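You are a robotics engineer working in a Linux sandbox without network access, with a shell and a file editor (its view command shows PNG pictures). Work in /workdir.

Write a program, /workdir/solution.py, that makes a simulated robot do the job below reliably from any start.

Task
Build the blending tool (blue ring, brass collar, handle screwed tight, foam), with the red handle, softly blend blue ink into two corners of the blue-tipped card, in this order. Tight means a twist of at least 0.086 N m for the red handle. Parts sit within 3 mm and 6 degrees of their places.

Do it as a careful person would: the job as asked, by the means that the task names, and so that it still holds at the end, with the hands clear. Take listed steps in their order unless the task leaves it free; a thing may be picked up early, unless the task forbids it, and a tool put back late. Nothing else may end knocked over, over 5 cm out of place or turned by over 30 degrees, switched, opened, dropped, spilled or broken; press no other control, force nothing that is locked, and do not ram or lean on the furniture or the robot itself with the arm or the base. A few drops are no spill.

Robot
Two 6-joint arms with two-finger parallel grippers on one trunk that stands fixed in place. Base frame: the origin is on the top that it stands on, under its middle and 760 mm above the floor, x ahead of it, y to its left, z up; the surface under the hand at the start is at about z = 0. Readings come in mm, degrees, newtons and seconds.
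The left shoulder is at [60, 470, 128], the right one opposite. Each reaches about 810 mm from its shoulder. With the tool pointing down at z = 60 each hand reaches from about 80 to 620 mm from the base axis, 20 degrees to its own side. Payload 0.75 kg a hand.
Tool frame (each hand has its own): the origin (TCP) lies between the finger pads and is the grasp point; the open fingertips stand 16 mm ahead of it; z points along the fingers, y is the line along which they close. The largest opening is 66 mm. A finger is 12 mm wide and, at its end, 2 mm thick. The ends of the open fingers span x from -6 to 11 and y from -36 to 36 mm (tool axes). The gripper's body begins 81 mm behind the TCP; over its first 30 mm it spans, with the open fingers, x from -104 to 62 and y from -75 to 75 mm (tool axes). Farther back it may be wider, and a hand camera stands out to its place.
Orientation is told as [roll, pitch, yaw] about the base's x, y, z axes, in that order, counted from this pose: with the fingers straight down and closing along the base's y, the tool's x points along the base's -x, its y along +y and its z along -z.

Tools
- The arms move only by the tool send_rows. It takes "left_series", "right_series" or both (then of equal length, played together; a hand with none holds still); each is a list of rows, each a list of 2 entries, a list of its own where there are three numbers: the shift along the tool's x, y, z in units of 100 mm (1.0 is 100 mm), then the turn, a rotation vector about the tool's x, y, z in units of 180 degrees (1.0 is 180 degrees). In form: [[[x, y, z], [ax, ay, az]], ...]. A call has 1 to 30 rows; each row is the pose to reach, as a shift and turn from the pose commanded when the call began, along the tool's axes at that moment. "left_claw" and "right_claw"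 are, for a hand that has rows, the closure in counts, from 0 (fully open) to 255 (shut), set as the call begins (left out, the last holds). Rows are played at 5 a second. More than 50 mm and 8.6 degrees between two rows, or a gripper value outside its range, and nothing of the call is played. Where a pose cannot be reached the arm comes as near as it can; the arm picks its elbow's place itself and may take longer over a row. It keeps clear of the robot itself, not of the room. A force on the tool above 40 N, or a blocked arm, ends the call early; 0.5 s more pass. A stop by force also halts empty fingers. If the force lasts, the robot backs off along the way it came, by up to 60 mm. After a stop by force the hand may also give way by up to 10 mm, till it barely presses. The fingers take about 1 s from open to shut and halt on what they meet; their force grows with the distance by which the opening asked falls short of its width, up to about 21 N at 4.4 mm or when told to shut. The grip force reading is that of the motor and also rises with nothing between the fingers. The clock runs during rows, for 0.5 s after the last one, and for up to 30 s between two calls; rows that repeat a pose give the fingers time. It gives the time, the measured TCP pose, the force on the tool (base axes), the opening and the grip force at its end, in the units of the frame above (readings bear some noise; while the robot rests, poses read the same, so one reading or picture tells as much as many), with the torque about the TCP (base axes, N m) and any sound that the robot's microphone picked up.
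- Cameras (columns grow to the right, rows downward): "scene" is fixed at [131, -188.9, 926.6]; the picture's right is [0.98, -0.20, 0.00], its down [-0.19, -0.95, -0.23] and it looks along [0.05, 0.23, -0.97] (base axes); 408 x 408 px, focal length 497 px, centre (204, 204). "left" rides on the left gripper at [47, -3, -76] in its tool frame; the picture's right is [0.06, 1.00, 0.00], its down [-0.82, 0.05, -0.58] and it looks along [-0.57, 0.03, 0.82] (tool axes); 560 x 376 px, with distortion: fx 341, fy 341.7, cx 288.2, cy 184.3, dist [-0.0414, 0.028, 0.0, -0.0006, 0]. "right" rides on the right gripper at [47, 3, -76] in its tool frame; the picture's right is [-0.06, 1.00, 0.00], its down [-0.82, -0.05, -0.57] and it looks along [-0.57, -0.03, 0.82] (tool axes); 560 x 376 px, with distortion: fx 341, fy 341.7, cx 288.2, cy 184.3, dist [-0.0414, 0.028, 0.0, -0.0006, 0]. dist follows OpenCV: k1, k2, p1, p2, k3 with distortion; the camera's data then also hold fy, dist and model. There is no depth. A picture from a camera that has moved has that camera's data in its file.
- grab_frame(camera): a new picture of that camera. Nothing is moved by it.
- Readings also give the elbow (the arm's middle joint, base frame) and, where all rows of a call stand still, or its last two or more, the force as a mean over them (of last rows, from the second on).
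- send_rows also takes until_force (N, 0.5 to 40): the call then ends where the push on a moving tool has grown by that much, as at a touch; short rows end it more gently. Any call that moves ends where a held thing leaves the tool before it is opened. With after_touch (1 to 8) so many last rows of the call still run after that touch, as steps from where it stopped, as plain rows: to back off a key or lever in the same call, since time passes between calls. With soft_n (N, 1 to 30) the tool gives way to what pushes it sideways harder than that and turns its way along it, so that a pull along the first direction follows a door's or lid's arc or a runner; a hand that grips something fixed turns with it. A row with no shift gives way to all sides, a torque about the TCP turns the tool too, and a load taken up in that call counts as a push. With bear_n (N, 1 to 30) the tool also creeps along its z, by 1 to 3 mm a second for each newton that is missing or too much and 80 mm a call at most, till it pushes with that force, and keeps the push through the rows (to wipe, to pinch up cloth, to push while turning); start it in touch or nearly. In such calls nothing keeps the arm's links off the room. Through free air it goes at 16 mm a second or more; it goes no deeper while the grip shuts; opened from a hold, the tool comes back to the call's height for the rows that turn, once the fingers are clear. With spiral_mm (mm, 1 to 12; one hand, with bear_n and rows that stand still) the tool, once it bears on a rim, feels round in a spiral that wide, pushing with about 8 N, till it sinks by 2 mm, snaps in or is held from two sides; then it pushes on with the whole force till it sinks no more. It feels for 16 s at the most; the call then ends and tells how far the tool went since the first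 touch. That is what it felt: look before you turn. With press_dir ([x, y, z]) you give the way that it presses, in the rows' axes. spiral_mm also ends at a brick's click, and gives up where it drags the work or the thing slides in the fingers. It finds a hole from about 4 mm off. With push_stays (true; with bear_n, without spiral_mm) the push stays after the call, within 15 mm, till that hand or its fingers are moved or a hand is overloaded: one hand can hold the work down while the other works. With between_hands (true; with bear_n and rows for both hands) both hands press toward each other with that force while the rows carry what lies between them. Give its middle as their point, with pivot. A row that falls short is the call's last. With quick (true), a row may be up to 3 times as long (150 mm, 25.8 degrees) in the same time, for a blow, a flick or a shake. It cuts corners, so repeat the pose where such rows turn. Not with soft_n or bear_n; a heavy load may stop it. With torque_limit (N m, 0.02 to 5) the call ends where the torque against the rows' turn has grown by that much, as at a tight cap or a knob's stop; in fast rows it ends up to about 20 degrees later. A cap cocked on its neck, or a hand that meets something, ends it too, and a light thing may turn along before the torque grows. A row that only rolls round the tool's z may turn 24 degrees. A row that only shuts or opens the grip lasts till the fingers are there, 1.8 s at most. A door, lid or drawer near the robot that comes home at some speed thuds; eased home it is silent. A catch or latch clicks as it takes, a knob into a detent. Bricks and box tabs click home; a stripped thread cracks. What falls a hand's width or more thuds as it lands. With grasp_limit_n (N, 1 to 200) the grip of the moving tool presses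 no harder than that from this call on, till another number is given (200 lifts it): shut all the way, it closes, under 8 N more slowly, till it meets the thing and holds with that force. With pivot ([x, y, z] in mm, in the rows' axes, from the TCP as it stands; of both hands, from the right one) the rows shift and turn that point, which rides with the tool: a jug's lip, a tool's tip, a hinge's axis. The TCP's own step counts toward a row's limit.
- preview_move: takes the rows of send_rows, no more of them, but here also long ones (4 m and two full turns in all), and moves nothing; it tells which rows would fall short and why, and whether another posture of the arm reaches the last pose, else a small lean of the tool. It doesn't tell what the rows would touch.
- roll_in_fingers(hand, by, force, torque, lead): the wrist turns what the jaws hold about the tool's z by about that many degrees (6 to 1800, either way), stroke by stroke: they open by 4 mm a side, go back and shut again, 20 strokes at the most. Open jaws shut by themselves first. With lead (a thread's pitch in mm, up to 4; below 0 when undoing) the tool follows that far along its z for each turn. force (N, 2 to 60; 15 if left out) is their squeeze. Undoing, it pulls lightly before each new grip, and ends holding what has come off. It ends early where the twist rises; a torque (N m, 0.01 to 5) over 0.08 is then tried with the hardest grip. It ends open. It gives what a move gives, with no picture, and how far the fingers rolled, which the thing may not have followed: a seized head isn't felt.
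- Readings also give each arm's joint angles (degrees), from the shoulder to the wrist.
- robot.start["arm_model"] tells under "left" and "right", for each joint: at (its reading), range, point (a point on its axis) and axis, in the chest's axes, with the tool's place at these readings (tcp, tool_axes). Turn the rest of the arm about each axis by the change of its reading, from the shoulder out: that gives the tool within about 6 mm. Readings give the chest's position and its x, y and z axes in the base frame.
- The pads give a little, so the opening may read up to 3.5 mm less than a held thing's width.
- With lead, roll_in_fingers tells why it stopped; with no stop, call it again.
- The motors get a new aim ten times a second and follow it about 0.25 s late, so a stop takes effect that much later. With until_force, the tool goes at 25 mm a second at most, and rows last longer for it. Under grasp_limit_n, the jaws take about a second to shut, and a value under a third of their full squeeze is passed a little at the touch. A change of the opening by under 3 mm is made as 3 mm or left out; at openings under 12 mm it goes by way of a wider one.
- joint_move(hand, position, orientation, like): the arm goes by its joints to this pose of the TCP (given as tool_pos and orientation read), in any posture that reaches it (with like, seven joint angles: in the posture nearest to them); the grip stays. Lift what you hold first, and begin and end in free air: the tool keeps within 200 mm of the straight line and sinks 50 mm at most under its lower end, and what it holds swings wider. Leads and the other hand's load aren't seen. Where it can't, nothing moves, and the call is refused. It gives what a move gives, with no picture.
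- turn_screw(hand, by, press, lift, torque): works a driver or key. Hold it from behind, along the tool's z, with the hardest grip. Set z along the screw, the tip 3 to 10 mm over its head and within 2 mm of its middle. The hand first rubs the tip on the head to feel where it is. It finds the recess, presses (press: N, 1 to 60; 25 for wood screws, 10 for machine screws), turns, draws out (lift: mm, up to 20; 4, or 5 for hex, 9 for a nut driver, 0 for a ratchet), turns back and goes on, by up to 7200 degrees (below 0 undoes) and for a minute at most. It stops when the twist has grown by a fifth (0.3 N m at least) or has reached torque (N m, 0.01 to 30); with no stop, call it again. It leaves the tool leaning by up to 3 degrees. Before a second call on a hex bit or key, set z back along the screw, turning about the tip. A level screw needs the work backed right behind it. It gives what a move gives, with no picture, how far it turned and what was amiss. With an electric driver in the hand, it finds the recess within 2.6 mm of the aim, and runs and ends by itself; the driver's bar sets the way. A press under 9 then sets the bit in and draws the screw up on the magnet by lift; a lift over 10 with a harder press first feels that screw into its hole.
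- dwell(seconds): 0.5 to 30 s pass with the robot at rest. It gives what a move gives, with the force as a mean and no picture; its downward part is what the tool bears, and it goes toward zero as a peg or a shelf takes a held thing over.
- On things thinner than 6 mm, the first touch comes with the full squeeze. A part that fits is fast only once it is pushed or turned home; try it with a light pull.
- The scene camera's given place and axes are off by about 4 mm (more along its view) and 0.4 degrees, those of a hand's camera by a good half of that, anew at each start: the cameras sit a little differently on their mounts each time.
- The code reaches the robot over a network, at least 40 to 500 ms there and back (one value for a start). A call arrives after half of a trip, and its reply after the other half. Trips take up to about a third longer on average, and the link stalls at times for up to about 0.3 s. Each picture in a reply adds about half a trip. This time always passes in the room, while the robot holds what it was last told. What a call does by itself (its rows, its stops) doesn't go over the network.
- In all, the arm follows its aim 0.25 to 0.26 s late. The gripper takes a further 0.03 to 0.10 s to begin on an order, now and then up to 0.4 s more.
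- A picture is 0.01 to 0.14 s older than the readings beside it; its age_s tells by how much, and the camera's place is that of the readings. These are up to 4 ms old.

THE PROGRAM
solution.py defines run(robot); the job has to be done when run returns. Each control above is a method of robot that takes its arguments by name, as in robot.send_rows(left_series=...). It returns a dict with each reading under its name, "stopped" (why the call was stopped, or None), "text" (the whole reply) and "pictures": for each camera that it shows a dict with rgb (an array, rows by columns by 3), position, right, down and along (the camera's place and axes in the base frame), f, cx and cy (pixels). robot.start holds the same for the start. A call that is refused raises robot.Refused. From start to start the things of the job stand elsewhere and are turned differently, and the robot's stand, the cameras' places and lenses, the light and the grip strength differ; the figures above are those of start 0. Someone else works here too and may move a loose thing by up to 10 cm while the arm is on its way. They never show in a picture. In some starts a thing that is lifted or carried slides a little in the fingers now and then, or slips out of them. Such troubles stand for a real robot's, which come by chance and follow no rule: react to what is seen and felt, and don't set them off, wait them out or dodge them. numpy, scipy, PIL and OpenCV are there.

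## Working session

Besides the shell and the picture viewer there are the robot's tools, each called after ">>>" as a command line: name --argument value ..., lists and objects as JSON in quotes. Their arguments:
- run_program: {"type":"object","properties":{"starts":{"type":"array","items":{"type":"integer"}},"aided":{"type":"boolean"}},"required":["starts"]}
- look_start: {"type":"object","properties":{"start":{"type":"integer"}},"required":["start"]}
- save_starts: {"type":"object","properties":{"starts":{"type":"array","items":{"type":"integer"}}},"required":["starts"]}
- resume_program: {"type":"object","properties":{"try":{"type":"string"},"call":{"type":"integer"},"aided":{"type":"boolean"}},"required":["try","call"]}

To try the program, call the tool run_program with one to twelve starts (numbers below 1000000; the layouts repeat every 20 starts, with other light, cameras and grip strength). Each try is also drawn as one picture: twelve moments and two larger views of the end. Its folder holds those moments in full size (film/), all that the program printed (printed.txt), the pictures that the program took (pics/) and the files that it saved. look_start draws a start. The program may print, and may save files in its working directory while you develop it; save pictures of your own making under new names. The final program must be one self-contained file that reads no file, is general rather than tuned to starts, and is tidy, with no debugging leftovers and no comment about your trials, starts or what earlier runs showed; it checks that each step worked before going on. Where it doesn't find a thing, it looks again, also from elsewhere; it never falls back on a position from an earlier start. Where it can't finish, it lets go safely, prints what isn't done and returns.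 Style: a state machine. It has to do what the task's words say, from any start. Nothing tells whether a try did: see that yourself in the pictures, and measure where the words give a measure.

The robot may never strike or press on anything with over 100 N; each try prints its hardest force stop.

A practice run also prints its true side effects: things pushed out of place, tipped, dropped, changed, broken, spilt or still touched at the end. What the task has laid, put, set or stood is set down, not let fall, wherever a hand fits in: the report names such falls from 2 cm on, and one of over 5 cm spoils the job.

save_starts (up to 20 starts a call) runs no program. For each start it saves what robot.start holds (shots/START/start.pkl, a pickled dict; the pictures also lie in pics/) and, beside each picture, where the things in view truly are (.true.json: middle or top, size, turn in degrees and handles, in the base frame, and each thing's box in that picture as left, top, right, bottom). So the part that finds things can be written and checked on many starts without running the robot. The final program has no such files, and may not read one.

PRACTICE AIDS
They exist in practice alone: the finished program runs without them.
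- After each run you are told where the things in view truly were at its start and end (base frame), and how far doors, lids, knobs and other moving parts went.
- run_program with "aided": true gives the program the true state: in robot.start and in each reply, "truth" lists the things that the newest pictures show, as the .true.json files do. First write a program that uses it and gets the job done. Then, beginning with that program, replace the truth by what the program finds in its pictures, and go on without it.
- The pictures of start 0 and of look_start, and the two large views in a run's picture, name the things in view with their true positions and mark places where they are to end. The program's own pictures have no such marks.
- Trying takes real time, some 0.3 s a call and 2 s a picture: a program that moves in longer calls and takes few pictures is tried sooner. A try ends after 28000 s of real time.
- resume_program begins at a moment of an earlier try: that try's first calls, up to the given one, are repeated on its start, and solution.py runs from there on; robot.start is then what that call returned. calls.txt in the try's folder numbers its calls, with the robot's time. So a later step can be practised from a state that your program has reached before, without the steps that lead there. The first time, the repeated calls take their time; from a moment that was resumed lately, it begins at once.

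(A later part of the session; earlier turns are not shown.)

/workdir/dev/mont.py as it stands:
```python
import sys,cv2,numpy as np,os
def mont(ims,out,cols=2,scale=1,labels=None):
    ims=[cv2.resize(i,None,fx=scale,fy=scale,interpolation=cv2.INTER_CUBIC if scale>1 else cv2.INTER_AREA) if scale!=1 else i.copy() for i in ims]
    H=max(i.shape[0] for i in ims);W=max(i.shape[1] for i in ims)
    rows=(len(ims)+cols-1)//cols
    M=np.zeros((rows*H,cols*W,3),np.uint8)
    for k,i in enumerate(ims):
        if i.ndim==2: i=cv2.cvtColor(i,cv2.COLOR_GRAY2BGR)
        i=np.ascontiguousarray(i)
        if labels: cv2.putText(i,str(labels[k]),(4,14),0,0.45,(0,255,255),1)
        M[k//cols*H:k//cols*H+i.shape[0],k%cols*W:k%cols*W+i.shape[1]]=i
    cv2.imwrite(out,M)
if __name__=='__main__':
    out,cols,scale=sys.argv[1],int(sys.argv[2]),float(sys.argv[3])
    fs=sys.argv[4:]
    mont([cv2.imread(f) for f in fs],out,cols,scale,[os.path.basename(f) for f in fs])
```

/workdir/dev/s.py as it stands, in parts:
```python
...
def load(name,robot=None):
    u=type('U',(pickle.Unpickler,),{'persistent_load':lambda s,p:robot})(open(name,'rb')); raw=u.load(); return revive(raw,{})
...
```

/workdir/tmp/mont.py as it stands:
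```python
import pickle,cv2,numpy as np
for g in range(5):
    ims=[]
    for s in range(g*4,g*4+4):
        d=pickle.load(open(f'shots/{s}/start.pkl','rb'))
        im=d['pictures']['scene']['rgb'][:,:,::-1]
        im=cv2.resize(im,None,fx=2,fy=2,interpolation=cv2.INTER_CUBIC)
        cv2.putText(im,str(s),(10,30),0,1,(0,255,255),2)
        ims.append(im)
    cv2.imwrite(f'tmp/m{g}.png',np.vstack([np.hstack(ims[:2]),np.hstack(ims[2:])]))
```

```bash
cd /workdir && for f in e8 e9 e12 e13 e14 e15 e16 e17 e18 e19 e20; do echo "#### $f"; cat dev/$f.py; done
```

```text
#### e8
def main(robot):
    L,R,cal,hc,loc=restore(robot,'015_start0/ck_s2')
    R.send([R.q+R.lag.mean(0)]); R.claw(counts(36)); p,Q=R.pose(); R.move(at_height(p,150),Q); R.move([300,-480,280],tool_pose(0))
    calib(L,cal); L.move([300,400,250],tool_pose(0))
    c=np.array(robot.T['wooden head']['centre'])+[4,8,0]; S=[]
    for yaw in(70,0):
        R.move(at_height(c,150)+10*heading(yaw),tool_pose(yaw)); S.append(shoot(R))
    f=refine(S,H3,scan(S[1],H3,Fit(at_height(c,0)),10),(1.5,1,.7,.5),spread=(5,5,.2,.01)); print(f.foot,f.support); robot.note('fit',S,H3,f)
    Q=tool_pose(0)
    for h in(52,47,42,37,32,27,22,17):
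        p=at_height(f.foot,35.5+h); R.move(p,Q,step=10); R.settle(p,Q,1,1); z=R.pose()[0][2]-35.5; R.claw(255); print('%.1f:%.1f'%(z,R.width),end=' '); shoot(R); R.claw(counts(34))
    print(tr(robot,'red handle','wooden head'))
    R.move(at_height(f.foot,150),Q)
    checkpoint(robot,'both',(L,R,cal,f))
#### e9
def main(robot):
    L,R,cal,f=restore(robot,'016_start0/ck_both')
    Q=with_roll(R,at_height(f.foot,100),tool_pose(0),-60); R.move(at_height(f.foot,150),Q); s=shoot(R)
    p=at_height(f.foot,35.5+21); R.move(p+[0,0,45],Q); R.settle(p+[0,0,45],Q,.5,2); R.move(p,Q,step=10); R.settle(p,Q,.7,1); R.claw(255)
    tp,tR=R.pose(); loc,ax=tR.T@(at_height(f.foot,0)-tp),tR.T@UP
    R.move(p+[0,0,60],Q); shoot(R); print(R.width,tr(robot,'red handle','wooden head'))
    P=np.array([290,-10,140.]); QL=tool_pose(60,-60); up=QL[:,0]
    QR=turn(unit(np.cross(UP,up))*math.acos(up[2]))@tool_pose(0); QR=with_roll(R,P+47*up,QR,-150)
    R.move(P-9.5*up-QR@loc,QR); s=shoot(R); tp,tR=R.pose(); guess=Fit(tp+tR@loc,tR@ax)
    L.claw(counts(52)); L.move(P-110*QL[:,2],QL); S=[shoot(L)]; L.move(P-55*QL[:,2],QL); S.append(shoot(L))
    g=refine(S,H2,guess,(3,2,1.5,1,.7,.5),spread=(5,5,5,3)); robot.note('fit',S,H2,g); print('seen by left',g.foot-guess.foot,g.axis-guess.axis,g.support)
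    QL=turn(np.cross(QL[:,0],g.axis))@QL; p=g.at(9.5)-QL@[3,0,8]
    L.move(p-25*QL[:,2],QL,step=10); L.settle(p-25*QL[:,2],QL,.7,1); L.move(p,QL,step=10); L.settle(p,QL,.7,.7); shoot(L); L.claw(255); shoot(L); print('left',L.width)
    robot.grab_frame(camera='scene')
    checkpoint(robot,'held',(L,R,cal,loc))
    for d in[60,50,30,20,15,15,15,15,15,15,20,30]:
        R.send([R.aim+ROLL*d],1); e=extra(R); t=twist(robot,R,5); shoot(L); print(round(math.degrees(R.q[5])),t,tr(robot,'red handle','wooden head'),e)
#### e12
def main(robot):
    L,R,cal,loc=restore(robot,'017_start0/ck_held')
    R.send([R.aim+ROLL*160]); o=[]
    for k in range(9):
        R.send([R.aim+ROLL*9],0); o.append((round(math.degrees(R.q[5])),round(math.degrees(R.aim[5]-R.q[5]),1),round(read_rotation(R.reply['right_orientation'])[:,2]@R.reply['right_moment'],2)))
    print(np.array(o).T); shoot(L); print(tr(robot,'red handle','wooden head'))
    R.send([R.aim-ROLL*2])
    L.claw(counts(52)); p,Q=L.pose(); L.move(p-55*Q[:,2],Q); S=[shoot(L)]; L.move(p-110*Q[:,2],Q); S.append(shoot(L))
    tp,tR=R.pose(); guess=Fit(tp+tR@loc,-tR[:,2]); g=refine(S,H3,guess,(3,2,1.5,1,.7,.5),spread=(5,5,5,1)); robot.note('fit',S,H3,g); print('seen by left',g.foot-guess.foot,g.axis-guess.axis,g.support)
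    L.move([300,400,250],tool_pose(0))
    c=np.array(robot.T['fresh foam disc']['centre'])+[4,8,-3]; Q=tool_pose(0)
    R.move(c+[0,45,110],Q); s=shoot(R); f=refine([s],FOAM,scan(s,FOAM,Fit(c),10),(1.5,1,.7,.5),spread=(5,5,.3,.01)); robot.note('fit',[s],FOAM,f); print('foam',f.foot,f.support)
    loc,ax=in_hand(robot,R,H3,loc,-UP,None,(2,2,2,1),(2,1.5,1,.7,.5))
    checkpoint(robot,'tight',(L,R,cal,loc,ax))
    for F in(4,8,14,20):
        p=at_height(f.foot,15)-Q@loc; R.move(p+[0,0,25],Q); print(F,np.array(touch(R,p,Q,loc)),end=' '); press(R,F); print(np.array(R.miss(p,Q,loc)),R.reply['right_ft_force'],extra(R))
        R.move(p+[0,0,30],Q,step=8); shoot(R); print(tr(robot,'fresh foam disc','wooden head'))
        if robot.T['fresh foam disc']['centre'][2]>25: break
    checkpoint(robot,'foam',(L,R,cal,loc,ax))
    spot=np.array([290,-10,0.]); loc=loc+[0,0,5.6]; p=spot-Q@loc; R.move(p+[0,0,40],Q); shoot(R); print(np.array(touch(R,p,Q,loc))); R.send([R.q+R.lag.mean(0)]); R.claw(counts(36)); R.move(p+[0,0,90],Q); shoot(R)
    print(tr(robot,'fresh foam disc','wooden head')); R.move([280,-330,220],Q)
    for p in([290,190,200],[270,320,200],[370,130,90],[230,230,90]): L.move(p,tool_pose(0,-10)); shoot(L)
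    checkpoint(robot,'stood',(L,R,cal,spot))
#### e13
H4=FOAM.under(H3,5.6)
def tq(a): return np.round(a.reply[a.hand+'_ft_force'],1)
def main(robot):
    L,R,cal,spot=restore(robot,'020_start0/ck_stood')
    S=[]
    for yaw,d in((60,(-0,0)),(-40,(0,0))):
        L.move([290,-10,150],tool_pose(yaw,10)); S.append(shoot(L))
    f=refine(S,H3,scan(S[-1],H3,Fit([289,-8,5.6]),10),(1.5,1,.7,.5),spread=(5,5,.3,1)); robot.note('fit',S,H3,f); print('tool',f.foot,f.axis,f.support)
    Q=tool_pose(0); L.claw(counts(36)); p=f.at(35+20)
    L.move(p+[0,0,60],Q); L.settle(p+[0,0,60],Q,.7,3); down_to(L,p,Q); L.settle(p,Q,.6,1.5); L.claw(255,6); print('width',L.width)
    tp,tR=L.pose(); loc=tR.T@(f.at(-5.6)-tp); print(loc)
    L.move(p+[0,0,50],Q); shoot(L); print(tr(robot,'fresh foam disc','wooden head'))
    checkpoint(robot,'lheld',(L,R,cal,loc))
    pad=np.array([267+4,321+8,16.])
    L.move(pad-Q@loc+[0,0,40],Q); shoot(L); print(np.array(touch(L,pad-Q@loc,Q,loc)),tq(L)); shoot(L); print(tr(robot,'fresh foam disc','blue ink pad'))
    for k in range(3):
        press(L,8); print(np.array(L.miss(pad-Q@loc,Q,loc)),tq(L),extra(L))
        L.move(pad-Q@loc+[0,0,8],Q); touch(L,pad-Q@loc,Q,loc)
    L.move(pad-Q@loc+[0,0,50],Q)
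    # show the foam to the scene/right camera
    L.move([300,60,170],tool_pose(90,-60)); robot.grab_frame(camera='scene')
    R.move([300,-90,150],tool_pose(90,50)); shoot(R); R.move([280,-330,220],tool_pose(0))
    checkpoint(robot,'inked',(L,R,cal,loc))
    c=np.array([359+4,230+8,1.])+[-3,-3,0]; p=c-Q@loc
    L.move(p+[0,0,50],Q); print(np.array(touch(L,p,Q,loc)),tq(L)); press(L,4)
    base=L.aim.copy(); d=np.radians([1,0,0,0,0,0])*1.5
    L.send([base+d*s for s in (.5,1,.5,0,-.5,-1,-.5,0)*3]); print(np.array(L.miss(p,Q,loc)),tq(L))
    L.move(p+[0,0,30],Q); L.move([330,170,120],Q); shoot(L); print(robot.T['white card with a blue corner'])
    L.move([380,300,120],Q); shoot(L)
#### e14
def tq(a): return np.round(a.reply[a.hand+'_ft_force'],1)
def card(robot): return robot.T['white card with a blue corner']['own_corners']
def circles(robot,L,r,n,F,per=10):
    rows=[[[r*(math.cos(2*math.pi*k/per)-1)/100,r*math.sin(2*math.pi*k/per)/100,0],[0,0,0]] for k in range(1,31)]
    for k in range(n):
        L.read(robot.send_rows(left_series=rows,bear_n=F)); print(L.pose()[0],tq(L),extra(L),L.reply['stopped'])
def main(robot):
    L,R,cal,loc=restore(robot,'021_start0/ck_inked'); Q=tool_pose(0)
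    c=np.array([359+4,230+8,1.])+[-6,-6,0]; p=c-Q@loc
    L.move(p+[0,0,50],Q); L.move(p+[0,0,2],Q,step=10); print(L.pose()[0],p,tq(L))
    L.read(robot.send_rows(left_series=[[[0,0,0],[0,0,0]]]*10,bear_n=3)); print(L.pose()[0],tq(L),extra(L),L.reply['stopped'])
    circles(robot,L,7,3,3)
    L.read(robot.send_rows(left_series=[[[0,0,-.2],[0,0,0]],[[0,0,-.4],[0,0,0]]])); print(L.pose()[0])
    L.aim=L.q+L.lag.mean(0)
    L.move([345,190,110],Q); shoot(L); print(card(robot))
    L.move([330,380,200],Q); robot.grab_frame(camera='scene')
    R.move([310,40,150],tool_pose(-90,-50)); R.move([300,190,100],tool_pose(-90,-45)); shoot(R)
#### e15
def tq(a): return np.round(a.reply[a.hand+'_ft_force'],1)
def card(robot): return robot.T['white card with a blue corner']['own_corners']
def circles(robot,L,r,n,F,per=10):
    rows=[[[r*(math.cos(2*math.pi*k/per)-1)/100,r*math.sin(2*math.pi*k/per)/100,0],[0,0,0]] for k in range(1,31)]
    for k in range(n):
        L.read(robot.send_rows(left_series=rows,bear_n=F)); print(L.pose()[0],tq(L),extra(L),L.reply['stopped'])
def rub(robot,L,loc,c,r,n,F,Q):
    p=c-Q@loc
    L.move(p+[0,0,30],Q); L.move(p+[0,0,1],Q,step=10); print('at',L.pose()[0],p,tq(L))
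    L.read(robot.send_rows(left_series=[[[0,0,0],[0,0,0]]]*8,bear_n=F)); print(L.pose()[0],tq(L),extra(L),L.reply['stopped'])
    circles(robot,L,r,n,F)
    L.read(robot.send_rows(left_series=[[[0,0,-.2],[0,0,0]],[[0,0,-.4],[0,0,0]],[[0,0,-.4],[0,0,0]]])); print(L.pose()[0])
    L.aim=L.q+L.lag.mean(0); L.aim[1:3]=L.q[1:3]+L.lag[0,1:3]
def main(robot):
    L,R,cal,loc=restore(robot,'021_start0/ck_inked'); Q=tool_pose(90)
    L.move([300,330,150],Q)
    H=tool_pose(80,30); h=np.array([279,163,19.]); R.move([280,-50,160],H); R.move(h+[0,0,60],H); shoot(R); R.move(h+[0,0,4],H,step=15); R.move(h+[0,0,-3],H,step=3); press(R,8); print('hold',R.pose()[0],tq(R))
    rub(robot,L,loc,np.array([220+4+6,231+8-6,1.]),7,3,3,Q); shoot(L); print(card(robot))
    rub(robot,L,loc,np.array([294,231+8-6,1.]),0,3,3,Q); shoot(L); print(card(robot))
    rub(robot,L,loc,np.array([359+4-6,231+8-6,1.]),7,3,3,Q); shoot(L); print(card(robot),R.pose()[0])
    L.move([330,400,200],Q); R.move(h+[0,-20,90],H); robot.grab_frame(camera='scene')
    R.move([290,60,150],tool_pose(-90,-40)); R.claw(255); R.move([290,110,110],tool_pose(-90,-45)); shoot(R); R.move([290,160,70],tool_pose(-90,-35)); shoot(R)
#### e16
def tq(a): return np.round(a.reply[a.hand+'_ft_force'],1)
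def card(robot): return robot.T['white card with a blue corner']['own_corners']
def resync(L): L.aim=L.q+L.lag.mean(0); L.aim[1:3]=L.q[1:3]+L.lag[0,1:3]
def rub(robot,L,loc,c,r,F,Q,per=24):
    p=c-Q@loc+Q@[r,0,0]
    L.move(p+[0,0,25],Q); L.move(p+[0,0,0],Q,step=10); z0=L.pose()[0][2]
    L.read(robot.send_rows(left_series=[[[0,0,0],[0,0,0]]]*6,bear_n=F)); print('z',round(z0,1),L.pose()[0]-p,tq(L),end=' ')
    rows=[[[r*(math.cos(2*math.pi*k/per)-1)/100,r*math.sin(2*math.pi*k/per)/100,0],[0,0,0]] for k in range(1,per+1)]
    L.read(robot.send_rows(left_series=rows,bear_n=F)); print(L.pose()[0]-p,tq(L),L.reply['stopped'],end=' ')
    L.read(robot.send_rows(left_series=[[[0,0,-.15],[0,0,0]],[[0,0,-.3],[0,0,0]],[[0,0,-.3],[0,0,0]]])); print(L.pose()[0]-p); resync(L)
def own(robot,L,loc,c,r,depth,Q,per=24):
    p=c-Q@loc; way=lambda k:p+Q@[r*math.cos(2*math.pi*k/per),r*math.sin(2*math.pi*k/per),0]-[0,0,depth]
    L.move(way(0)+[0,0,25],Q); L.move(way(0)+[0,0,4],Q,step=10); L.follow(L.line(way(0),Q,2),free=False); print(L.pose()[0]-way(0),tq(L),end=' ')
    for k0 in range(0,per,6):
        L.follow([L.solve(way(k),Q,L.q) for k in range(k0+1,k0+7)],free=False,rest=0); print(L.pose()[0]-way(k0+6),tq(L),end=' ')
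    L.move(way(0)+[0,0,25],Q); print()
def main(robot):
    L,R,cal,loc=restore(robot,'021_start0/ck_lheld'); Q=tool_pose(0)
    pad=np.array([267+4,321+8,15.])-Q@loc
    L.move(pad+[0,0,40],Q); L.move(pad+[0,0,4],Q,step=10)
    for dz in (2,0,-2): L.follow(L.line(pad+[0,0,dz],Q,2),free=False); print(dz,L.pose()[0]-pad,tq(L))
    L.move(pad+[0,0,40],Q); Q=tool_pose(90); L.move([365,300,130],Q)
    H=tool_pose(-90,-32); h=np.array([258,150,18.]); R.move([280,-50,160],H); R.move(h+[0,0,60],H); R.move(h+[0,0,4],H,step=15); R.move(h+[0,0,-3],H,step=3); press(R,8); print('hold',R.pose()[0],tq(R))
    checkpoint(robot,'hold',(L,R,cal,loc))
    c=np.array([359+4-1,230+8-1,1.])
    for k in range(3):
        rub(robot,L,loc,c,10,1,Q); L.move([352,272,95],Q); shoot(L)
    print(card(robot)); L.move([365,330,130],Q); R.move(h+[0,0,25],H); h=np.array([322,155,18.]);  R.move(h+[0,0,25],H); R.move(h+[0,0,4],H,step=15); R.move(h+[0,0,-3],H,step=3); press(R,8); print('hold',R.pose()[0],tq(R))
    c=np.array([220+4+1,231+8-1,1.]); L.move([225,300,120],Q)
    for depth in (1,2.5,4):
        own(robot,L,loc,c,10,depth,Q); L.move([232,272,95],Q); shoot(L)
    print(card(robot))
#### e17
def tq(a): return np.round(a.reply[a.hand+'_ft_force'],1)
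def card(robot): return robot.T['white card with a blue corner']['own_corners']
def creep(L,p,Q,z0,z1,step,show=True):
    L.move(p+[0,0,z0+20],Q); L.move(p+[0,0,z0+5],Q,step=8); out=[]
    for dz in np.arange(z0,z1-.01,-step):
        L.send([L.aim+shift(L,[0,0,-step])] ,2) if out else L.follow(L.line(p+[0,0,dz],Q,2),free=False)
        out.append((L.pose()[0][2]-p[2],tq(L)[2]))
    if show: print(np.array(out).T)
def swing(L,mm):
    r=norm((L.pose()[0]-L.chain.points[0])[:2]); d=np.eye(6)[0]*mm/r
    L.send([L.aim+d*k/6 for k in range(1,7)],1)
def main(robot):
    L,R,cal,spot=restore(robot,'020_start0/ck_stood')
    g=np.array([289,-8,5.6])
    for attempt in range(3):
        S=[]
        for yaw in(60,-30):
            Q=tool_pose(yaw,0); L.move(at_height(g,135)-8*heading(yaw),Q); S.append(shoot(L))
        f=refine(S,H3,scan(S[-1],H3,Fit(g),14),(1.5,1,.7,.5),spread=(5,5,.3,1)); robot.note('fit',S,H3,f); print('tool',f.foot,f.axis,f.support)
        Q=tool_pose(0); L.claw(counts(48)); p=at_height(f.foot,26); g=f.foot
        L.move(p+[0,0,95],Q); L.settle(p+[0,0,95],Q,.7,3); down_to(L,p,Q); L.settle(p,Q,.6,1.5); L.claw(255,6); print('width',L.width)
        tp,tR=L.pose(); loc=tR.T@(f.at(-5.6)-tp); print(loc)
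        try:
            for z in (10,20,30,40,55,70):
                L.move(p+[0,0,z],Q,step=8); shoot(L); print(z,L.pose()[0],L.width,robot.T['wooden head']['centre'],robot.T['wooden head']['tilt'])
            break
        except Trouble as e:
            print(e,L.width,L.pose()[0]); L.claw(counts(48)); L.move(at_height(L.pose()[0],135),Q)
    checkpoint(robot,'lhead',(L,R,cal,loc))
    pad=np.array([267+4,321+8,15.])-Q@loc
    L.move(pad+[0,0,55],Q); creep(L,pad,Q,4,-2,1)
    L.move(pad+[0,0,55],Q); Q=tool_pose(90); L.move([365,300,100],Q)
    H=tool_pose(-90,-32); h=np.array([256,146,15.]); R.move([280,-50,160],H); R.move(h+[0,0,60],H); R.move(h+[0,0,4],H,step=15); R.move(h+[0,0,-3],H,step=3); press(R,16); print('hold',R.pose()[0],tq(R))
    print('gap',hand_gap((np.array([345,215,26.]),Q),30,R.pose(),66))
    checkpoint(robot,'hold',(L,R,cal,loc))
    c=np.array([359+4-8,230+8-8,0.5]); p=c-Q@loc
    for k in range(3):
        creep(L,p,Q,3,-3,1); swing(L,15); print(L.pose()[0]-p,tq(L),end=''); swing(L,-15);  print(L.pose()[0]-p,tq(L))
        L.move(p+[0,0,15],Q); L.move([385,245,70],Q); shoot(L)
    print(card(robot),tr(robot,'wooden head'))
#### e18
def tq(a): return np.round(a.reply[a.hand+'_ft_force'],1)
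def card(robot): return robot.T['white card with a blue corner']['own_corners']
def probe(L,p,Q,z0=10,step=1.5):
    L.move(p+[0,0,z0+22],Q); L.move(p+[0,0,z0+3],Q,step=6); out=[]; z=L.pose()[0][2]; stuck=0
    for k in range(14):
        L.send([L.aim+shift(L,[0,0,-step])],1); now=L.pose()[0][2]; out.append((now-p[2],tq(L)[2]))
        stuck=stuck+1 if z-now<.45*step else 0; z=now
        if stuck==2: break
    print(np.array(out).T); L.move(at_height(p,z+12),Q); return out[-2][0]+p[2]
def swoop(L,c,out,z,Q,slope=.09,land=22,lift=0):
    at=lambda s:at_height(c-s*out,z+lift+slope*(s-land))
    L.move(at(44)+[0,0,8],Q); L.move(at(36)+[0,0,1],Q,step=4); e0=L.pose()[0]-at(36)-[0,0,1]
    q=L.q; path=[]
    for s in np.arange(32,-17,-4): q=L.solve(at(s),Q,q); path.append(q)
    L.follow(path,free=lift>0,rest=0); print('start err',e0,'end',L.pose()[0]-at(-16),'z',round(L.pose()[0][2]-z,2),tq(L))
    L.move(at(-16)+[0,0,14],Q)
def main(robot):
    L,R,cal,loc=restore(robot,'027_start0/ck_hold'); Q=tool_pose(90)
    c=np.array([359+4,230+8,0.5])-Q@loc
    z=probe(L,c+[22,14,0],Q)+.4; print('contact',z)
    for deg in (45,15,75):
        swoop(L,c,heading(deg),z,Q,lift=8)
        swoop(L,c,heading(deg),z,Q); L.move([385,255,85],Q); shoot(L)
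    for deg in (45,25,65):
        swoop(L,c,heading(deg),z,Q); L.move([385,255,85],Q); shoot(L)
    print(card(robot))
#### e19
def tq(a): return np.round(a.reply[a.hand+'_ft_force'],1)
def card(robot): return robot.T['white card with a blue corner']['own_corners']
def resync(L): L.aim=L.q+L.lag.mean(0); L.aim[1:3]=L.q[1:3]+L.lag[0,1:3]
def zrow(z): return [[0,0,z/100],[0,0,0]]
def tap(robot,L,p,Q,F=3):
    L.move(p+[0,0,35],Q,step=12); L.move(p+[0,0,12],Q,step=5); L.send([L.aim+shift(L,[0,0,-2])],1); f0=tq(L); t0=L.reply['time_s']
    L.read(robot.send_rows(left_series=[zrow(k) for k in range(1,21)]+[zrow(-15),zrow(-30),zrow(-30)],until_force=F,after_touch=3)); print(f0,L.pose()[0]-p,tq(L),round(L.reply['time_s']-t0,1),L.reply['stopped']); resync(L)
    L.move(p+[0,0,45],Q,step=10)
def rub(robot,L,p,out,r,F,Q,per=26):
    at=lambda k:r*(turn(UP*2*math.pi*k/per)@out)
    L.move(p+at(0)+[0,0,25],Q,step=15); L.move(p+at(0)+[0,0,7],Q,step=6); z0=L.pose()[0][2]
    for k in range(4):
        z=L.pose()[0][2]; L.read(robot.send_rows(left_series=[zrow(0)]*5,bear_n=F)); print(round(L.pose()[0][2]-p[2],1),tq(L)[2],end=', ')
        if z-L.pose()[0][2]<.7 and k: break
    A=L.chain.forward(L.q)[1]
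    rows=[[(Q.T@(at(k)-at(0))/100).tolist(),[0,0,0]] for k in range(1,per+3)]
    L.read(robot.send_rows(left_series=rows,bear_n=F)); print('end',L.pose()[0]-p-at(per+2),tq(L),L.reply['stopped'],end=' ')
    L.read(robot.send_rows(left_series=[zrow(-15),zrow(-25),zrow(-35),zrow(-35)])); print(L.pose()[0]-p); resync(L)
def hold(R,h):
    H=tool_pose(-90,-32); R.move(h+[0,0,25],H); R.move(h+[0,0,4],H,step=8); R.move(h+[0,0,-3],H,step=3); press(R,14); print('hold',R.pose()[0],tq(R))
def main(robot):
    L,R,cal,spot=restore(robot,'020_start0/ck_stood'); g=np.array([289,-8,5.6]); S=[]
    for yaw in(60,-30):
        Q=tool_pose(yaw,0); L.move(at_height(g,135)-8*heading(yaw),Q); S.append(shoot(L))
    f=refine(S,H3,scan(S[-1],H3,Fit(g),14),(1.5,1,.7,.5),spread=(5,5,.3,1)); print('tool',f.foot,f.support)
    Q=tool_pose(0); L.claw(counts(36)); p=f.at(35+19)-2*Q[:,0]
    L.move(p+[0,0,60],Q); L.settle(p+[0,0,60],Q,.7,3); down_to(L,p,Q); L.settle(p,Q,.6,1.5); L.claw(255,6)
    tp,tR=L.pose(); loc=tR.T@(f.at(-5.6)-tp); print(loc,L.width); L.move(p+[0,0,70],Q,step=12); print(L.width)
    pad=np.array([267+4,321+8,15.])-Q@loc
    L.move(pad+[0,0,55],Q,step=15); print(L.width); shoot(L); checkpoint(robot,'atpad',(L,R,cal,loc)); tap(robot,L,pad,Q); shoot(L)
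    Q=tool_pose(90); L.move([365,300,130],Q,step=15)
    H=tool_pose(-90,-32); h=np.array([256,146,15.]); R.claw(counts(40)); R.move([280,-50,160],H); R.move(h+[0,0,60],H); hold(R,h)
    c=np.array([359+4-1.5,230+8-1.5,0.5])-Q@loc
    for k in range(3):
        rub(robot,L,c,heading(45),13,2,Q); L.move([392,240,100],tool_pose(90,-15),step=15); shoot(L); print(robot.T['wooden head']['centre'],robot.T['wooden head']['tilt'],card(robot)[3])
    for k in range(3):
        L.move(pad+[0,0,50],tool_pose(0),step=15); tap(robot,L,pad,tool_pose(0)); shoot(L)
    print(card(robot))
#### e20
def tq(a): return np.round(a.reply[a.hand+'_ft_force'],1)
def card(robot): return robot.T['white card with a blue corner']['own_corners']
def resync(L): L.aim=L.q+L.lag.mean(0); L.aim[1:3]=L.q[1:3]+L.lag[0,1:3]
def zrow(z): return [[0,0,z/100],[0,0,0]]
def tap(robot,L,p,Q,F=3):
    L.move(p+[0,0,35],Q,step=12); L.move(p+[0,0,12],Q,step=5); L.send([L.aim+shift(L,[0,0,-2])],1); f0=tq(L); t0=L.reply['time_s']
    L.read(robot.send_rows(left_series=[zrow(k) for k in range(1,21)]+[zrow(-15),zrow(-30),zrow(-30)],until_force=F,after_touch=3)); print(f0,L.pose()[0]-p,tq(L),round(L.reply['time_s']-t0,1),L.reply['stopped']); resync(L)
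    L.move(p+[0,0,45],Q,step=10)
def rub(robot,L,p,out,r,F,Q,per=26):
    at=lambda k:r*(turn(UP*2*math.pi*k/per)@out)
    L.move(p+at(0)+[0,0,25],Q,step=15); L.move(p+at(0)+[0,0,7],Q,step=6); z0=L.pose()[0][2]
    for k in range(4):
        z=L.pose()[0][2]; L.read(robot.send_rows(left_series=[zrow(0)]*5,bear_n=F)); print(round(L.pose()[0][2]-p[2],1),tq(L)[2],end=', ')
        if z-L.pose()[0][2]<.7 and k: break
    A=L.chain.forward(L.q)[1]
    rows=[[(Q.T@(at(k)-at(0))/100).tolist(),[0,0,0]] for k in range(1,per+3)]
    L.read(robot.send_rows(left_series=rows,bear_n=F)); print('end',L.pose()[0]-p-at(per+2),tq(L),L.reply['stopped'],end=' ')
    L.read(robot.send_rows(left_series=[zrow(-15),zrow(-25),zrow(-35),zrow(-35)])); print(L.pose()[0]-p); resync(L)
def hold(R,h):
    H=tool_pose(-90,-32); R.move(h+[0,0,25],H); R.move(h+[0,0,4],H,step=8); R.move(h+[0,0,-3],H,step=3); press(R,14); print('hold',R.pose()[0],tq(R))
def main(robot):
    L,R,cal,loc=restore(robot,'030_start0/ck_atpad'); Q0=tool_pose(0); Q=tool_pose(90)
    pad=np.array([267+4,321+8,15.])-Q0@loc
    H=tool_pose(-90,-32); h=np.array([256,146,15.]); R.claw(counts(40)); R.move([280,-50,160],H); R.move(h+[0,0,60],H); hold(R,h)
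    c=np.array([359+4-1.5,230+8-1.5,0.5])-Q@loc
    for taps,F in ((1,3),(0,4),(0,4),(3,3),(0,3),(-1,3),(0,3)):
        if taps: L.move(pad+[0,0,50],Q0,step=15)
        for k in range(taps): tap(robot,L,pad,Q0)
        if taps<0: L.move(pad+[0,0,4],Q0,step=8); L.read(robot.send_rows(left_series=[zrow(0)]*20,bear_n=6)); print('long',tq(L)); L.read(robot.send_rows(left_series=[zrow(-15),zrow(-30),zrow(-45),zrow(-45)])); resync(L)
        if taps: L.move([365,280,120],Q,step=15)
        rub(robot,L,c,heading(45),13,F,Q); L.move([392,240,100],tool_pose(90,-15),step=15); shoot(L)
    print(card(robot),robot.T['wooden head'])
```

```bash
cd /workdir && for f in e4 e5 e6 e7; do echo "#### $f"; cat dev/$f.py; done
cat src/*.py dev/ck.py dev/ebase.py dev/viz.py > dev/s.py; cd dev; python -c "
from s import *
import json
L,R,D=load('../runs/040_start24/data.pkl')
for k,v in D['truth'].items(): print(k,{a:b for a,b in v.items() if a not in('name','boxes','box')})
" | cut -c1-330
```

```text
#### e4

def main(robot):
    L,R,cal=restore(robot,'006_start0/ck_cal')
    seat=18
    for name,shape in(('blue ring',RING),('brass collar',COLLAR)):
        head=look(robot,R,'wooden head',HEAD,0,85)
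        for k in range(3):
            f=look(robot,R,name,shape)
            Q=tool_pose(0); R.claw(counts(2*shape.radius+14))
            p=f.centre+[3,0,13.5]
            R.move(p+[0,0,14],Q,step=15); R.settle(p+[0,0,14],Q,.6,1); s=shoot(R)
            g=refine([s],shape,f,W[2:],spread=(5,5,.5,.5)); print('last look',g.centre-f.centre,g.support)
            if g.support<.5: continue
            R.move(p,Q,step=5); print('at',np.array(R.miss(p,Q)))
            R.claw(255,6); print('grip',R.width,R.reply['right_grasp_force'])
            if R.width>10: break
        tp,tR=R.pose(); loc=tR.T@(f.centre-tp); loc[1]=0; ax0=tR.T@UP
        travel(R,at_height(head.centre,85),Q,85); s=shoot(R); tp,tR=s.tool
        g=refine([s],shape,Fit(tp+tR@loc,tR@ax0),W[2:],spread=(3,3,1,1)); robot.note('fit',[s],shape,g)
        loc2,ax=tR.T@(g.centre-tp),tR.T@g.axis; print('in hand',loc,loc2,ax0,ax,g.support)
        Q=turn(np.cross(Q@ax,UP))@Q; pt=loc2-4*ax
        goal=lambda z: at_height(head.centre,z)-Q@pt
        R.move(goal(50),Q,step=10); R.move(goal(45),Q,step=3); ok=R.settle(goal(45),Q,.4,1,pt)
        s=shoot(R); print('over',ok,np.array(R.miss(goal(45),Q,pt))); robot.note('fit',[s],HEAD,head)
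        for z in(42,39,35,28,seat+3,seat+.5):
            R.follow(R.line(goal(z),Q,3),free=False); m=R.miss(goal(z),Q,pt); print(z,np.array(m),R.reply['right_ft_force'])
            if z==35: shoot(R)
            if m[1]>3.5: break
        shoot(R); R.claw(counts(2*shape.radius+10),4); travel(R,at_height(head.centre,90),Q); shoot(R)
        print({k:(robot.T[k]['centre'],robot.T[k]['tilt']) for k in(name,'wooden head')})
        seat+=8
        checkpoint(robot,name[:4],(L,R,cal))
#### e5
def main(robot):
    L,R,cal=restore(robot,'007_start0/ck_bras')
    for k in range(4):
      try:
        f=look_handle(robot,R); al=30
        Q=tool_pose(bearing(f.axis),-al); g=f.centre+43*f.axis
        p=g-Q@[3,0,9.5]; p[2]=16.; R.claw(counts(34))
        travel(R,p+[0,0,25],Q,80); R.settle(p+[0,0,25],Q,.7,1.5); shoot(R); down_to(R,p,Q); print('at',np.array(R.miss(p,Q)))
        R.claw(255,6); print('grip',R.width); tp,tR=R.pose(); loc,ax=tR.T@(f.centre-tp),tR.T@f.axis
        R.move(p+[0,0,50],Q); loc,ax=in_hand(robot,R,HANDLE,loc,ax,redness)
        Q=tool_pose(0,90-al); Q=turn(unit(np.cross(Q@ax,UP))*math.radians(angle_between(Q@ax,UP)))@Q
        spot=np.array([265,-40,0.]); goal=lambda z: at_height(spot,z)-Q@loc
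        R.move(goal(40),Q); R.move(goal(15),Q,step=10); R.settle(goal(15),Q,1,1.5,loc); in_hand(robot,R,HANDLE,loc,ax,redness)
        break
      except Trouble as e: print(e); R.claw(0); travel(R,[260,-100,200],tool_pose(0)); shoot(R)
    for z in(6,2,0,-1.5):
        R.follow(R.line(goal(z),Q,3),free=False); print(z,np.array(R.miss(goal(z),Q,loc)),R.reply['right_ft_force'])
    shoot(R); robot.grab_frame(camera='scene'); R.claw(counts(40),5); shoot(R)
    p=R.pose()[0]; R.move(p-35*Q[:,2],Q,step=10); shoot(R); R.move(p-45*Q[:,2]+[0,0,60],Q)
    print(robot.T['red handle'])
    S=[]
    for yaw in(70,0):
        Q=tool_pose(yaw,20); R.move(at_height(spot,105)-20*heading(yaw),Q); S.append(shoot(R))
    f=refine(S,HANDLE,Fit(spot),W,redness,(10,10,1,2)); robot.note('fit',S,HANDLE,f); print(f.centre,f.axis,f.support)
    checkpoint(robot,'stand',(L,R,cal,f))
#### e6
def main(robot):
    L,R,cal,f=restore(robot,'010_start0/ck_stand'); f.foot=f.centre
    head=look(robot,R,'wooden head',H2,0,105)
    hc=head.foot
    q=R.posture(at_height(f.foot,100),tool_pose(0)); yaw=math.degrees(q[5])+150; Q=tool_pose(yaw)
    R.claw(counts(36)); p=at_height(f.foot,31)
    travel(R,at_height(p,80),Q,100); R.settle(at_height(p,80),Q,.4,2); R.move(p,Q,step=10); R.settle(p,Q,.5,1.5); print(np.array(R.miss(p,Q)))
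    R.claw(255,6); print('grip',R.width); tp,tR=R.pose(); loc,ax=tR.T@(at_height(f.foot,0)-tp),tR.T@UP
    R.move(at_height(p,100),Q); loc,ax=in_hand(robot,R,HANDLE,loc,ax,redness,(3,3,2,2))
    q=R.posture(at_height(hc,100),tool_pose(0)); yaw=math.degrees(q[5])+160; Q=tool_pose(yaw)
    goal=lambda z: at_height(hc,z)-Q@loc
    R.move(goal(60),Q); R.move(goal(45),Q,step=4); print(R.settle(goal(45),Q,.4,1,loc)); shoot(R)
    for z in(42,39,36,33):
        R.follow(R.line(goal(z),Q,3),free=False); m=R.miss(goal(z),Q,loc); shoot(R); print(z,np.array(m),R.reply['right_ft_force'],tr(robot,'red handle','wooden head'))
        if m[1]>3: break
    checkpoint(robot,'on',(L,R,cal,hc,loc))
    for k in range(7):
        R.send([R.aim+np.radians([0,0,0,0,0,45])],1); shoot(R); tp,tR=R.pose()
        print(k,tp+tR@loc-at_height(hc,0),R.reply['right_ft_force'],R.reply['right_moment'][2],np.degrees(R.aim-R.q)[5].round(2),tr(robot,'red handle','wooden head'),extra(R))
    checkpoint(robot,'t1',(L,R,cal,hc,loc))
#### e7
def shift(a,d):
    J=a.chain.jacobian(a.q); return np.linalg.solve(J,np.r_[d,0,0,0])
def main(robot):
    L,R,cal,hc,loc=restore(robot,'013_start0/ck_t1')
    ROLL=np.radians([0,0,0,0,0,1])
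    def rep(t):
        tp,tR=R.pose(); print(t,tp+tR@loc-at_height(hc,0),R.reply['right_ft_force'],R.reply['right_moment'][2],np.degrees(R.aim-R.q)[5].round(2),R.width,tr(robot,'red handle','wooden head'),extra(R))
    for k,press in enumerate([8,8,8,8,14,20]):
        R.send([R.q+R.lag.mean(0)]); rep('relax'); R.claw(counts(30))
        R.send([R.aim+ROLL*(-160-math.degrees(R.aim[5]))]); R.claw(255); shoot(R); rep('shut')
        d=shift(R,[0,0,-1.]); lead=np.where(d>0,R.lag[1],R.lag[0]); lead[[0,3,5]]=(R.aim-R.q)[[0,3,5]]
        R.send([R.q+lead+d*press]); rep('press')
        for j in range(2 if k<3 else 4):
            R.send([R.aim+ROLL*(160 if k<3 else 80)],1); shoot(R); rep(j)
        checkpoint(robot,f's{k}',(L,R,cal,hc,loc))
wooden head {'centre': [300.0, -142.0, 22.0], 'size': [31.0, 31.0, 43.0], 'yaw': -148.0, 'tilt': 0, 'foot_top_z': [0.0, 43.0]}
blue ring {'centre': [216.0, -159.0, 4.0], 'size': [25.0, 24.0, 8.0], 'yaw': 146.0, 'tilt': 0, 'foot_top_z': [0.0, 8.0]}
brass collar {'centre': [356.0, -286.0, 4.0], 'size': [19.0, 18.0, 8.0], 'yaw': 115.0, 'tilt': 0, 'foot_top_z': [0.0, 8.0]}
fresh foam disc {'centre': [287.0, -238.0, 12.0], 'size': [32.0, 32.0, 6.0], 'yaw': -91.0, 'tilt': 180, 'foot_top_z': [9.0, 15.0]}
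red handle {'centre': [184.0, -278.0, 9.0], 'size': [19.0, 19.0, 56.0], 'yaw': -176.0, 'tilt': 89, 'foot_top_z': [-2.0, 21.0]}
white card with a blue corner {'centre': [289.0, 77.0, 1.0], 'corners': [[359.0, 22.0, 0.0], [359.0, 130.0, 0.0], [220.0, 131.0, 0.0], [219.0, 23.0, 0.0]], 'top_z': 1.0, 'own_corners': [[220.0, 131.0, 0.0], [219.0, 23.0, 0.0], [359.0, 22.0, 0.0], [359.0, 130.0, 0.0]], 'lies_open': 1.0}
rubber roller {'centre': [334.0, -370.0, 16.0], 'moves': 'turns', 'axis': [0.0, -1.0, 0.0], 'pivot': [334.0, -370.0, 16.0], 'now': 1.8, 'shut_open': [0.0, 360.0]}
heat tool switch {'centre': [355.0, -486.0, 55.0], 'moves': 'turns', 'axis': [0.0, -1.0, -0.01], 'pivot': [355.0, -486.0, 52.0], 'now': -12.0, 'shut_open': [-12.0, 12.0]}
white gift tag blank {'centre': [435.0, 430.0, 1.0], 'corners': [[480.0, 452.0, 0.0], [396.0, 461.0, 0.0], [390.0, 408.0, 0.0], [475.0, 399.0, 0.0]], 'top_z': 1.0, 'own_corners': [[396.0, 461.0, 0.0], [390.0, 408.0, 0.0], [475.0, 399.0, 0.0], [480.0, 452.0, 0.0]], 'lies_open': 1.0}
kraft gift tag blank {'centre': [432.0, 520.0, 1.0], 'corners': [[477.0, 497.0, 0.0], [472.0, 550.0, 0.0], [387.0, 543.0, 0.0], [392.0, 489.0, 0.0]], 'top_z': 1.0, 'own_corners': [[387.0, 543.0, 0.0], [392.0, 489.0, 0.0], [477.0, 497.0, 0.0], [472.0, 550.0, 0.0]], 'lies_open': 1.0}
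ink roller {'centre': [267.0, -370.0, 7.0], 'size': [62.0, 137.0, 18.0], 'yaw': -90.0, 'tilt': 2, 'foot_top_z': [-4.0, 18.0]}
craft heat tool {'centre': [296.0, -485.0, 25.0], 'size': [60.0, 204.0, 53.0], 'yaw': -90.0, 'tilt': 1, 'foot_top_z': [-2.0, 52.0]}
blending parts board {'centre': [260.0, -264.0, 9.0], 'size': [110.0, 110.0, 17.0], 'yaw': 89.0, 'tilt': 0, 'foot_top_z': [0.0, 17.0]}
blank white card {'centre': [275.0, 425.0, 1.0], 'corners': [[348.0, 375.0, 0.0], [342.0, 483.0, 0.0], [203.0, 475.0, 0.0], [208.0, 367.0, 0.0]], 'top_z': 1.0, 'own_corners': [[203.0, 475.0, 0.0], [208.0, 367.0, 0.0], [348.0, 375.0, 0.0], [342.0, 483.0, 0.0]], 'lies_open': 1.0}
cream card {'centre': [270.0, 565.0, 1.0], 'corners': [[342.0, 616.0, 0.0], [202.0, 621.0, 0.0], [198.0, 513.0, 0.0], [338.0, 509.0, 0.0]], 'top_z': 1.0, 'own_corners': [[202.0, 621.0, 0.0], [198.0, 513.0, 0.0], [338.0, 509.0, 0.0], [342.0, 616.0, 0.0]], 'lies_open': 1.0}
spare blending tool {'centre': [585.0, 400.0, 36.0], 'size': [31.0, 31.0, 72.0], 'yaw': -90.0, 'tilt': 0, 'foot_top_z': [0.0, 72.0]}
flower stamp {'centre': [505.0, -370.0, 12.0], 'size': [46.0, 46.0, 24.0], 'yaw': -80.0, 'tilt': 0, 'foot_top_z': [0.0, 24.0]}
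blending tool for blue ink {'centre': [303.0, -6.0, 13.0], 'size': [31.0, 31.0, 72.0], 'yaw': -84.0, 'tilt': 99, 'foot_top_z': [-10.0, 35.0]}
black ink pad lid {'centre': [504.0, -65.0, 12.0], 'size': [96.0, 69.0, 14.0], 'yaw': -106.0, 'tilt': 0, 'foot_top_z': [5.0, 19.0]}
teal ink pad lid {'centre': [500.0, 60.0, 12.0], 'size': [96.0, 69.0, 14.0], 'yaw': -87.0, 'tilt': 0, 'foot_top_z': [5.0, 19.0]}
rubber stamp {'centre': [505.0, -200.0, 12.0], 'size': [66.0, 32.0, 24.0], 'yaw': -76.0, 'tilt': 0, 'foot_top_z': [0.0, 24.0]}
blue ink pad {'centre': [208.0, 219.0, 8.0], 'size': [96.0, 69.0, 16.0], 'yaw': -58.0, 'tilt': 0, 'foot_top_z': [0.0, 16.0]}
blue foam pad {'centre': [342.0, -1.0, 19.0], 'size': [32.0, 32.0, 6.0], 'yaw': -84.0, 'tilt': 81, 'foot_top_z': [0.0, 37.0]}
black ink pad {'centre': [504.0, -65.0, 8.0], 'size': [96.0, 69.0, 16.0], 'yaw': -106.0, 'tilt': 0, 'foot_top_z': [0.0, 16.0]}
teal ink pad {'centre': [500.0, 60.0, 8.0], 'size': [96.0, 69.0, 16.0], 'yaw': -87.0, 'tilt': 0, 'foot_top_z': [0.0, 16.0]}
star stamp {'centre': [505.0, -290.0, 12.0], 'size': [38.0, 38.0, 24.0], 'yaw': -117.0, 'tilt': 0, 'foot_top_z': [0.0, 24.0]}
blue ink pad lid {'centre': [297.0, 264.0, 7.0], 'size': [96.0, 69.0, 14.0], 'yaw': -63.0, 'tilt': 0, 'foot_top_z': [0.0, 14.0]}
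scrap card with trial dabs {'centre': [458.0, 630.0, 1.0], 'corners': [[535.0, 586.0, 0.0], [520.0, 693.0, 0.0], [381.0, 674.0, 0.0], [396.0, 567.0, 0.0]], 'top_z': 1.0, 'own_corners': [[381.0, 674.0, 0.0], [396.0, 567.0, 0.0], [535.0, 586.0, 0.0], [520.0, 693.0, 0.0]], 'lies_open': 1.0}
teal foam pad {'centre': [692.0, -18.0, 106.0], 'size': [32.0, 32.0, 6.0], 'yaw': -90.0, 'tilt': 0, 'foot_top_z': [103.0, 109.0]}
purple foam pad {'centre': [638.0, 78.0, 106.0], 'size': [32.0, 32.0, 6.0], 'yaw': -90.0, 'tilt': 0, 'foot_top_z': [103.0, 109.0]}
```

```bash
cd /workdir/dev && cat > ../tmp/v1.py <<'E'
import sys; sys.path.insert(0,'/workdir/dev')
from s import *
n=sys.argv[1]
L,R,D=load(f'/workdir/runs/{n}/data.pkl')
ims=[v.picture['rgb'][:,:,::-1] for h in('right','left') for v in D['survey'][h]]
mont(ims,'/workdir/tmp/a.png',3,0.8)
E
python ../tmp/v1.py 040_start31
```

```text
(no output)
```

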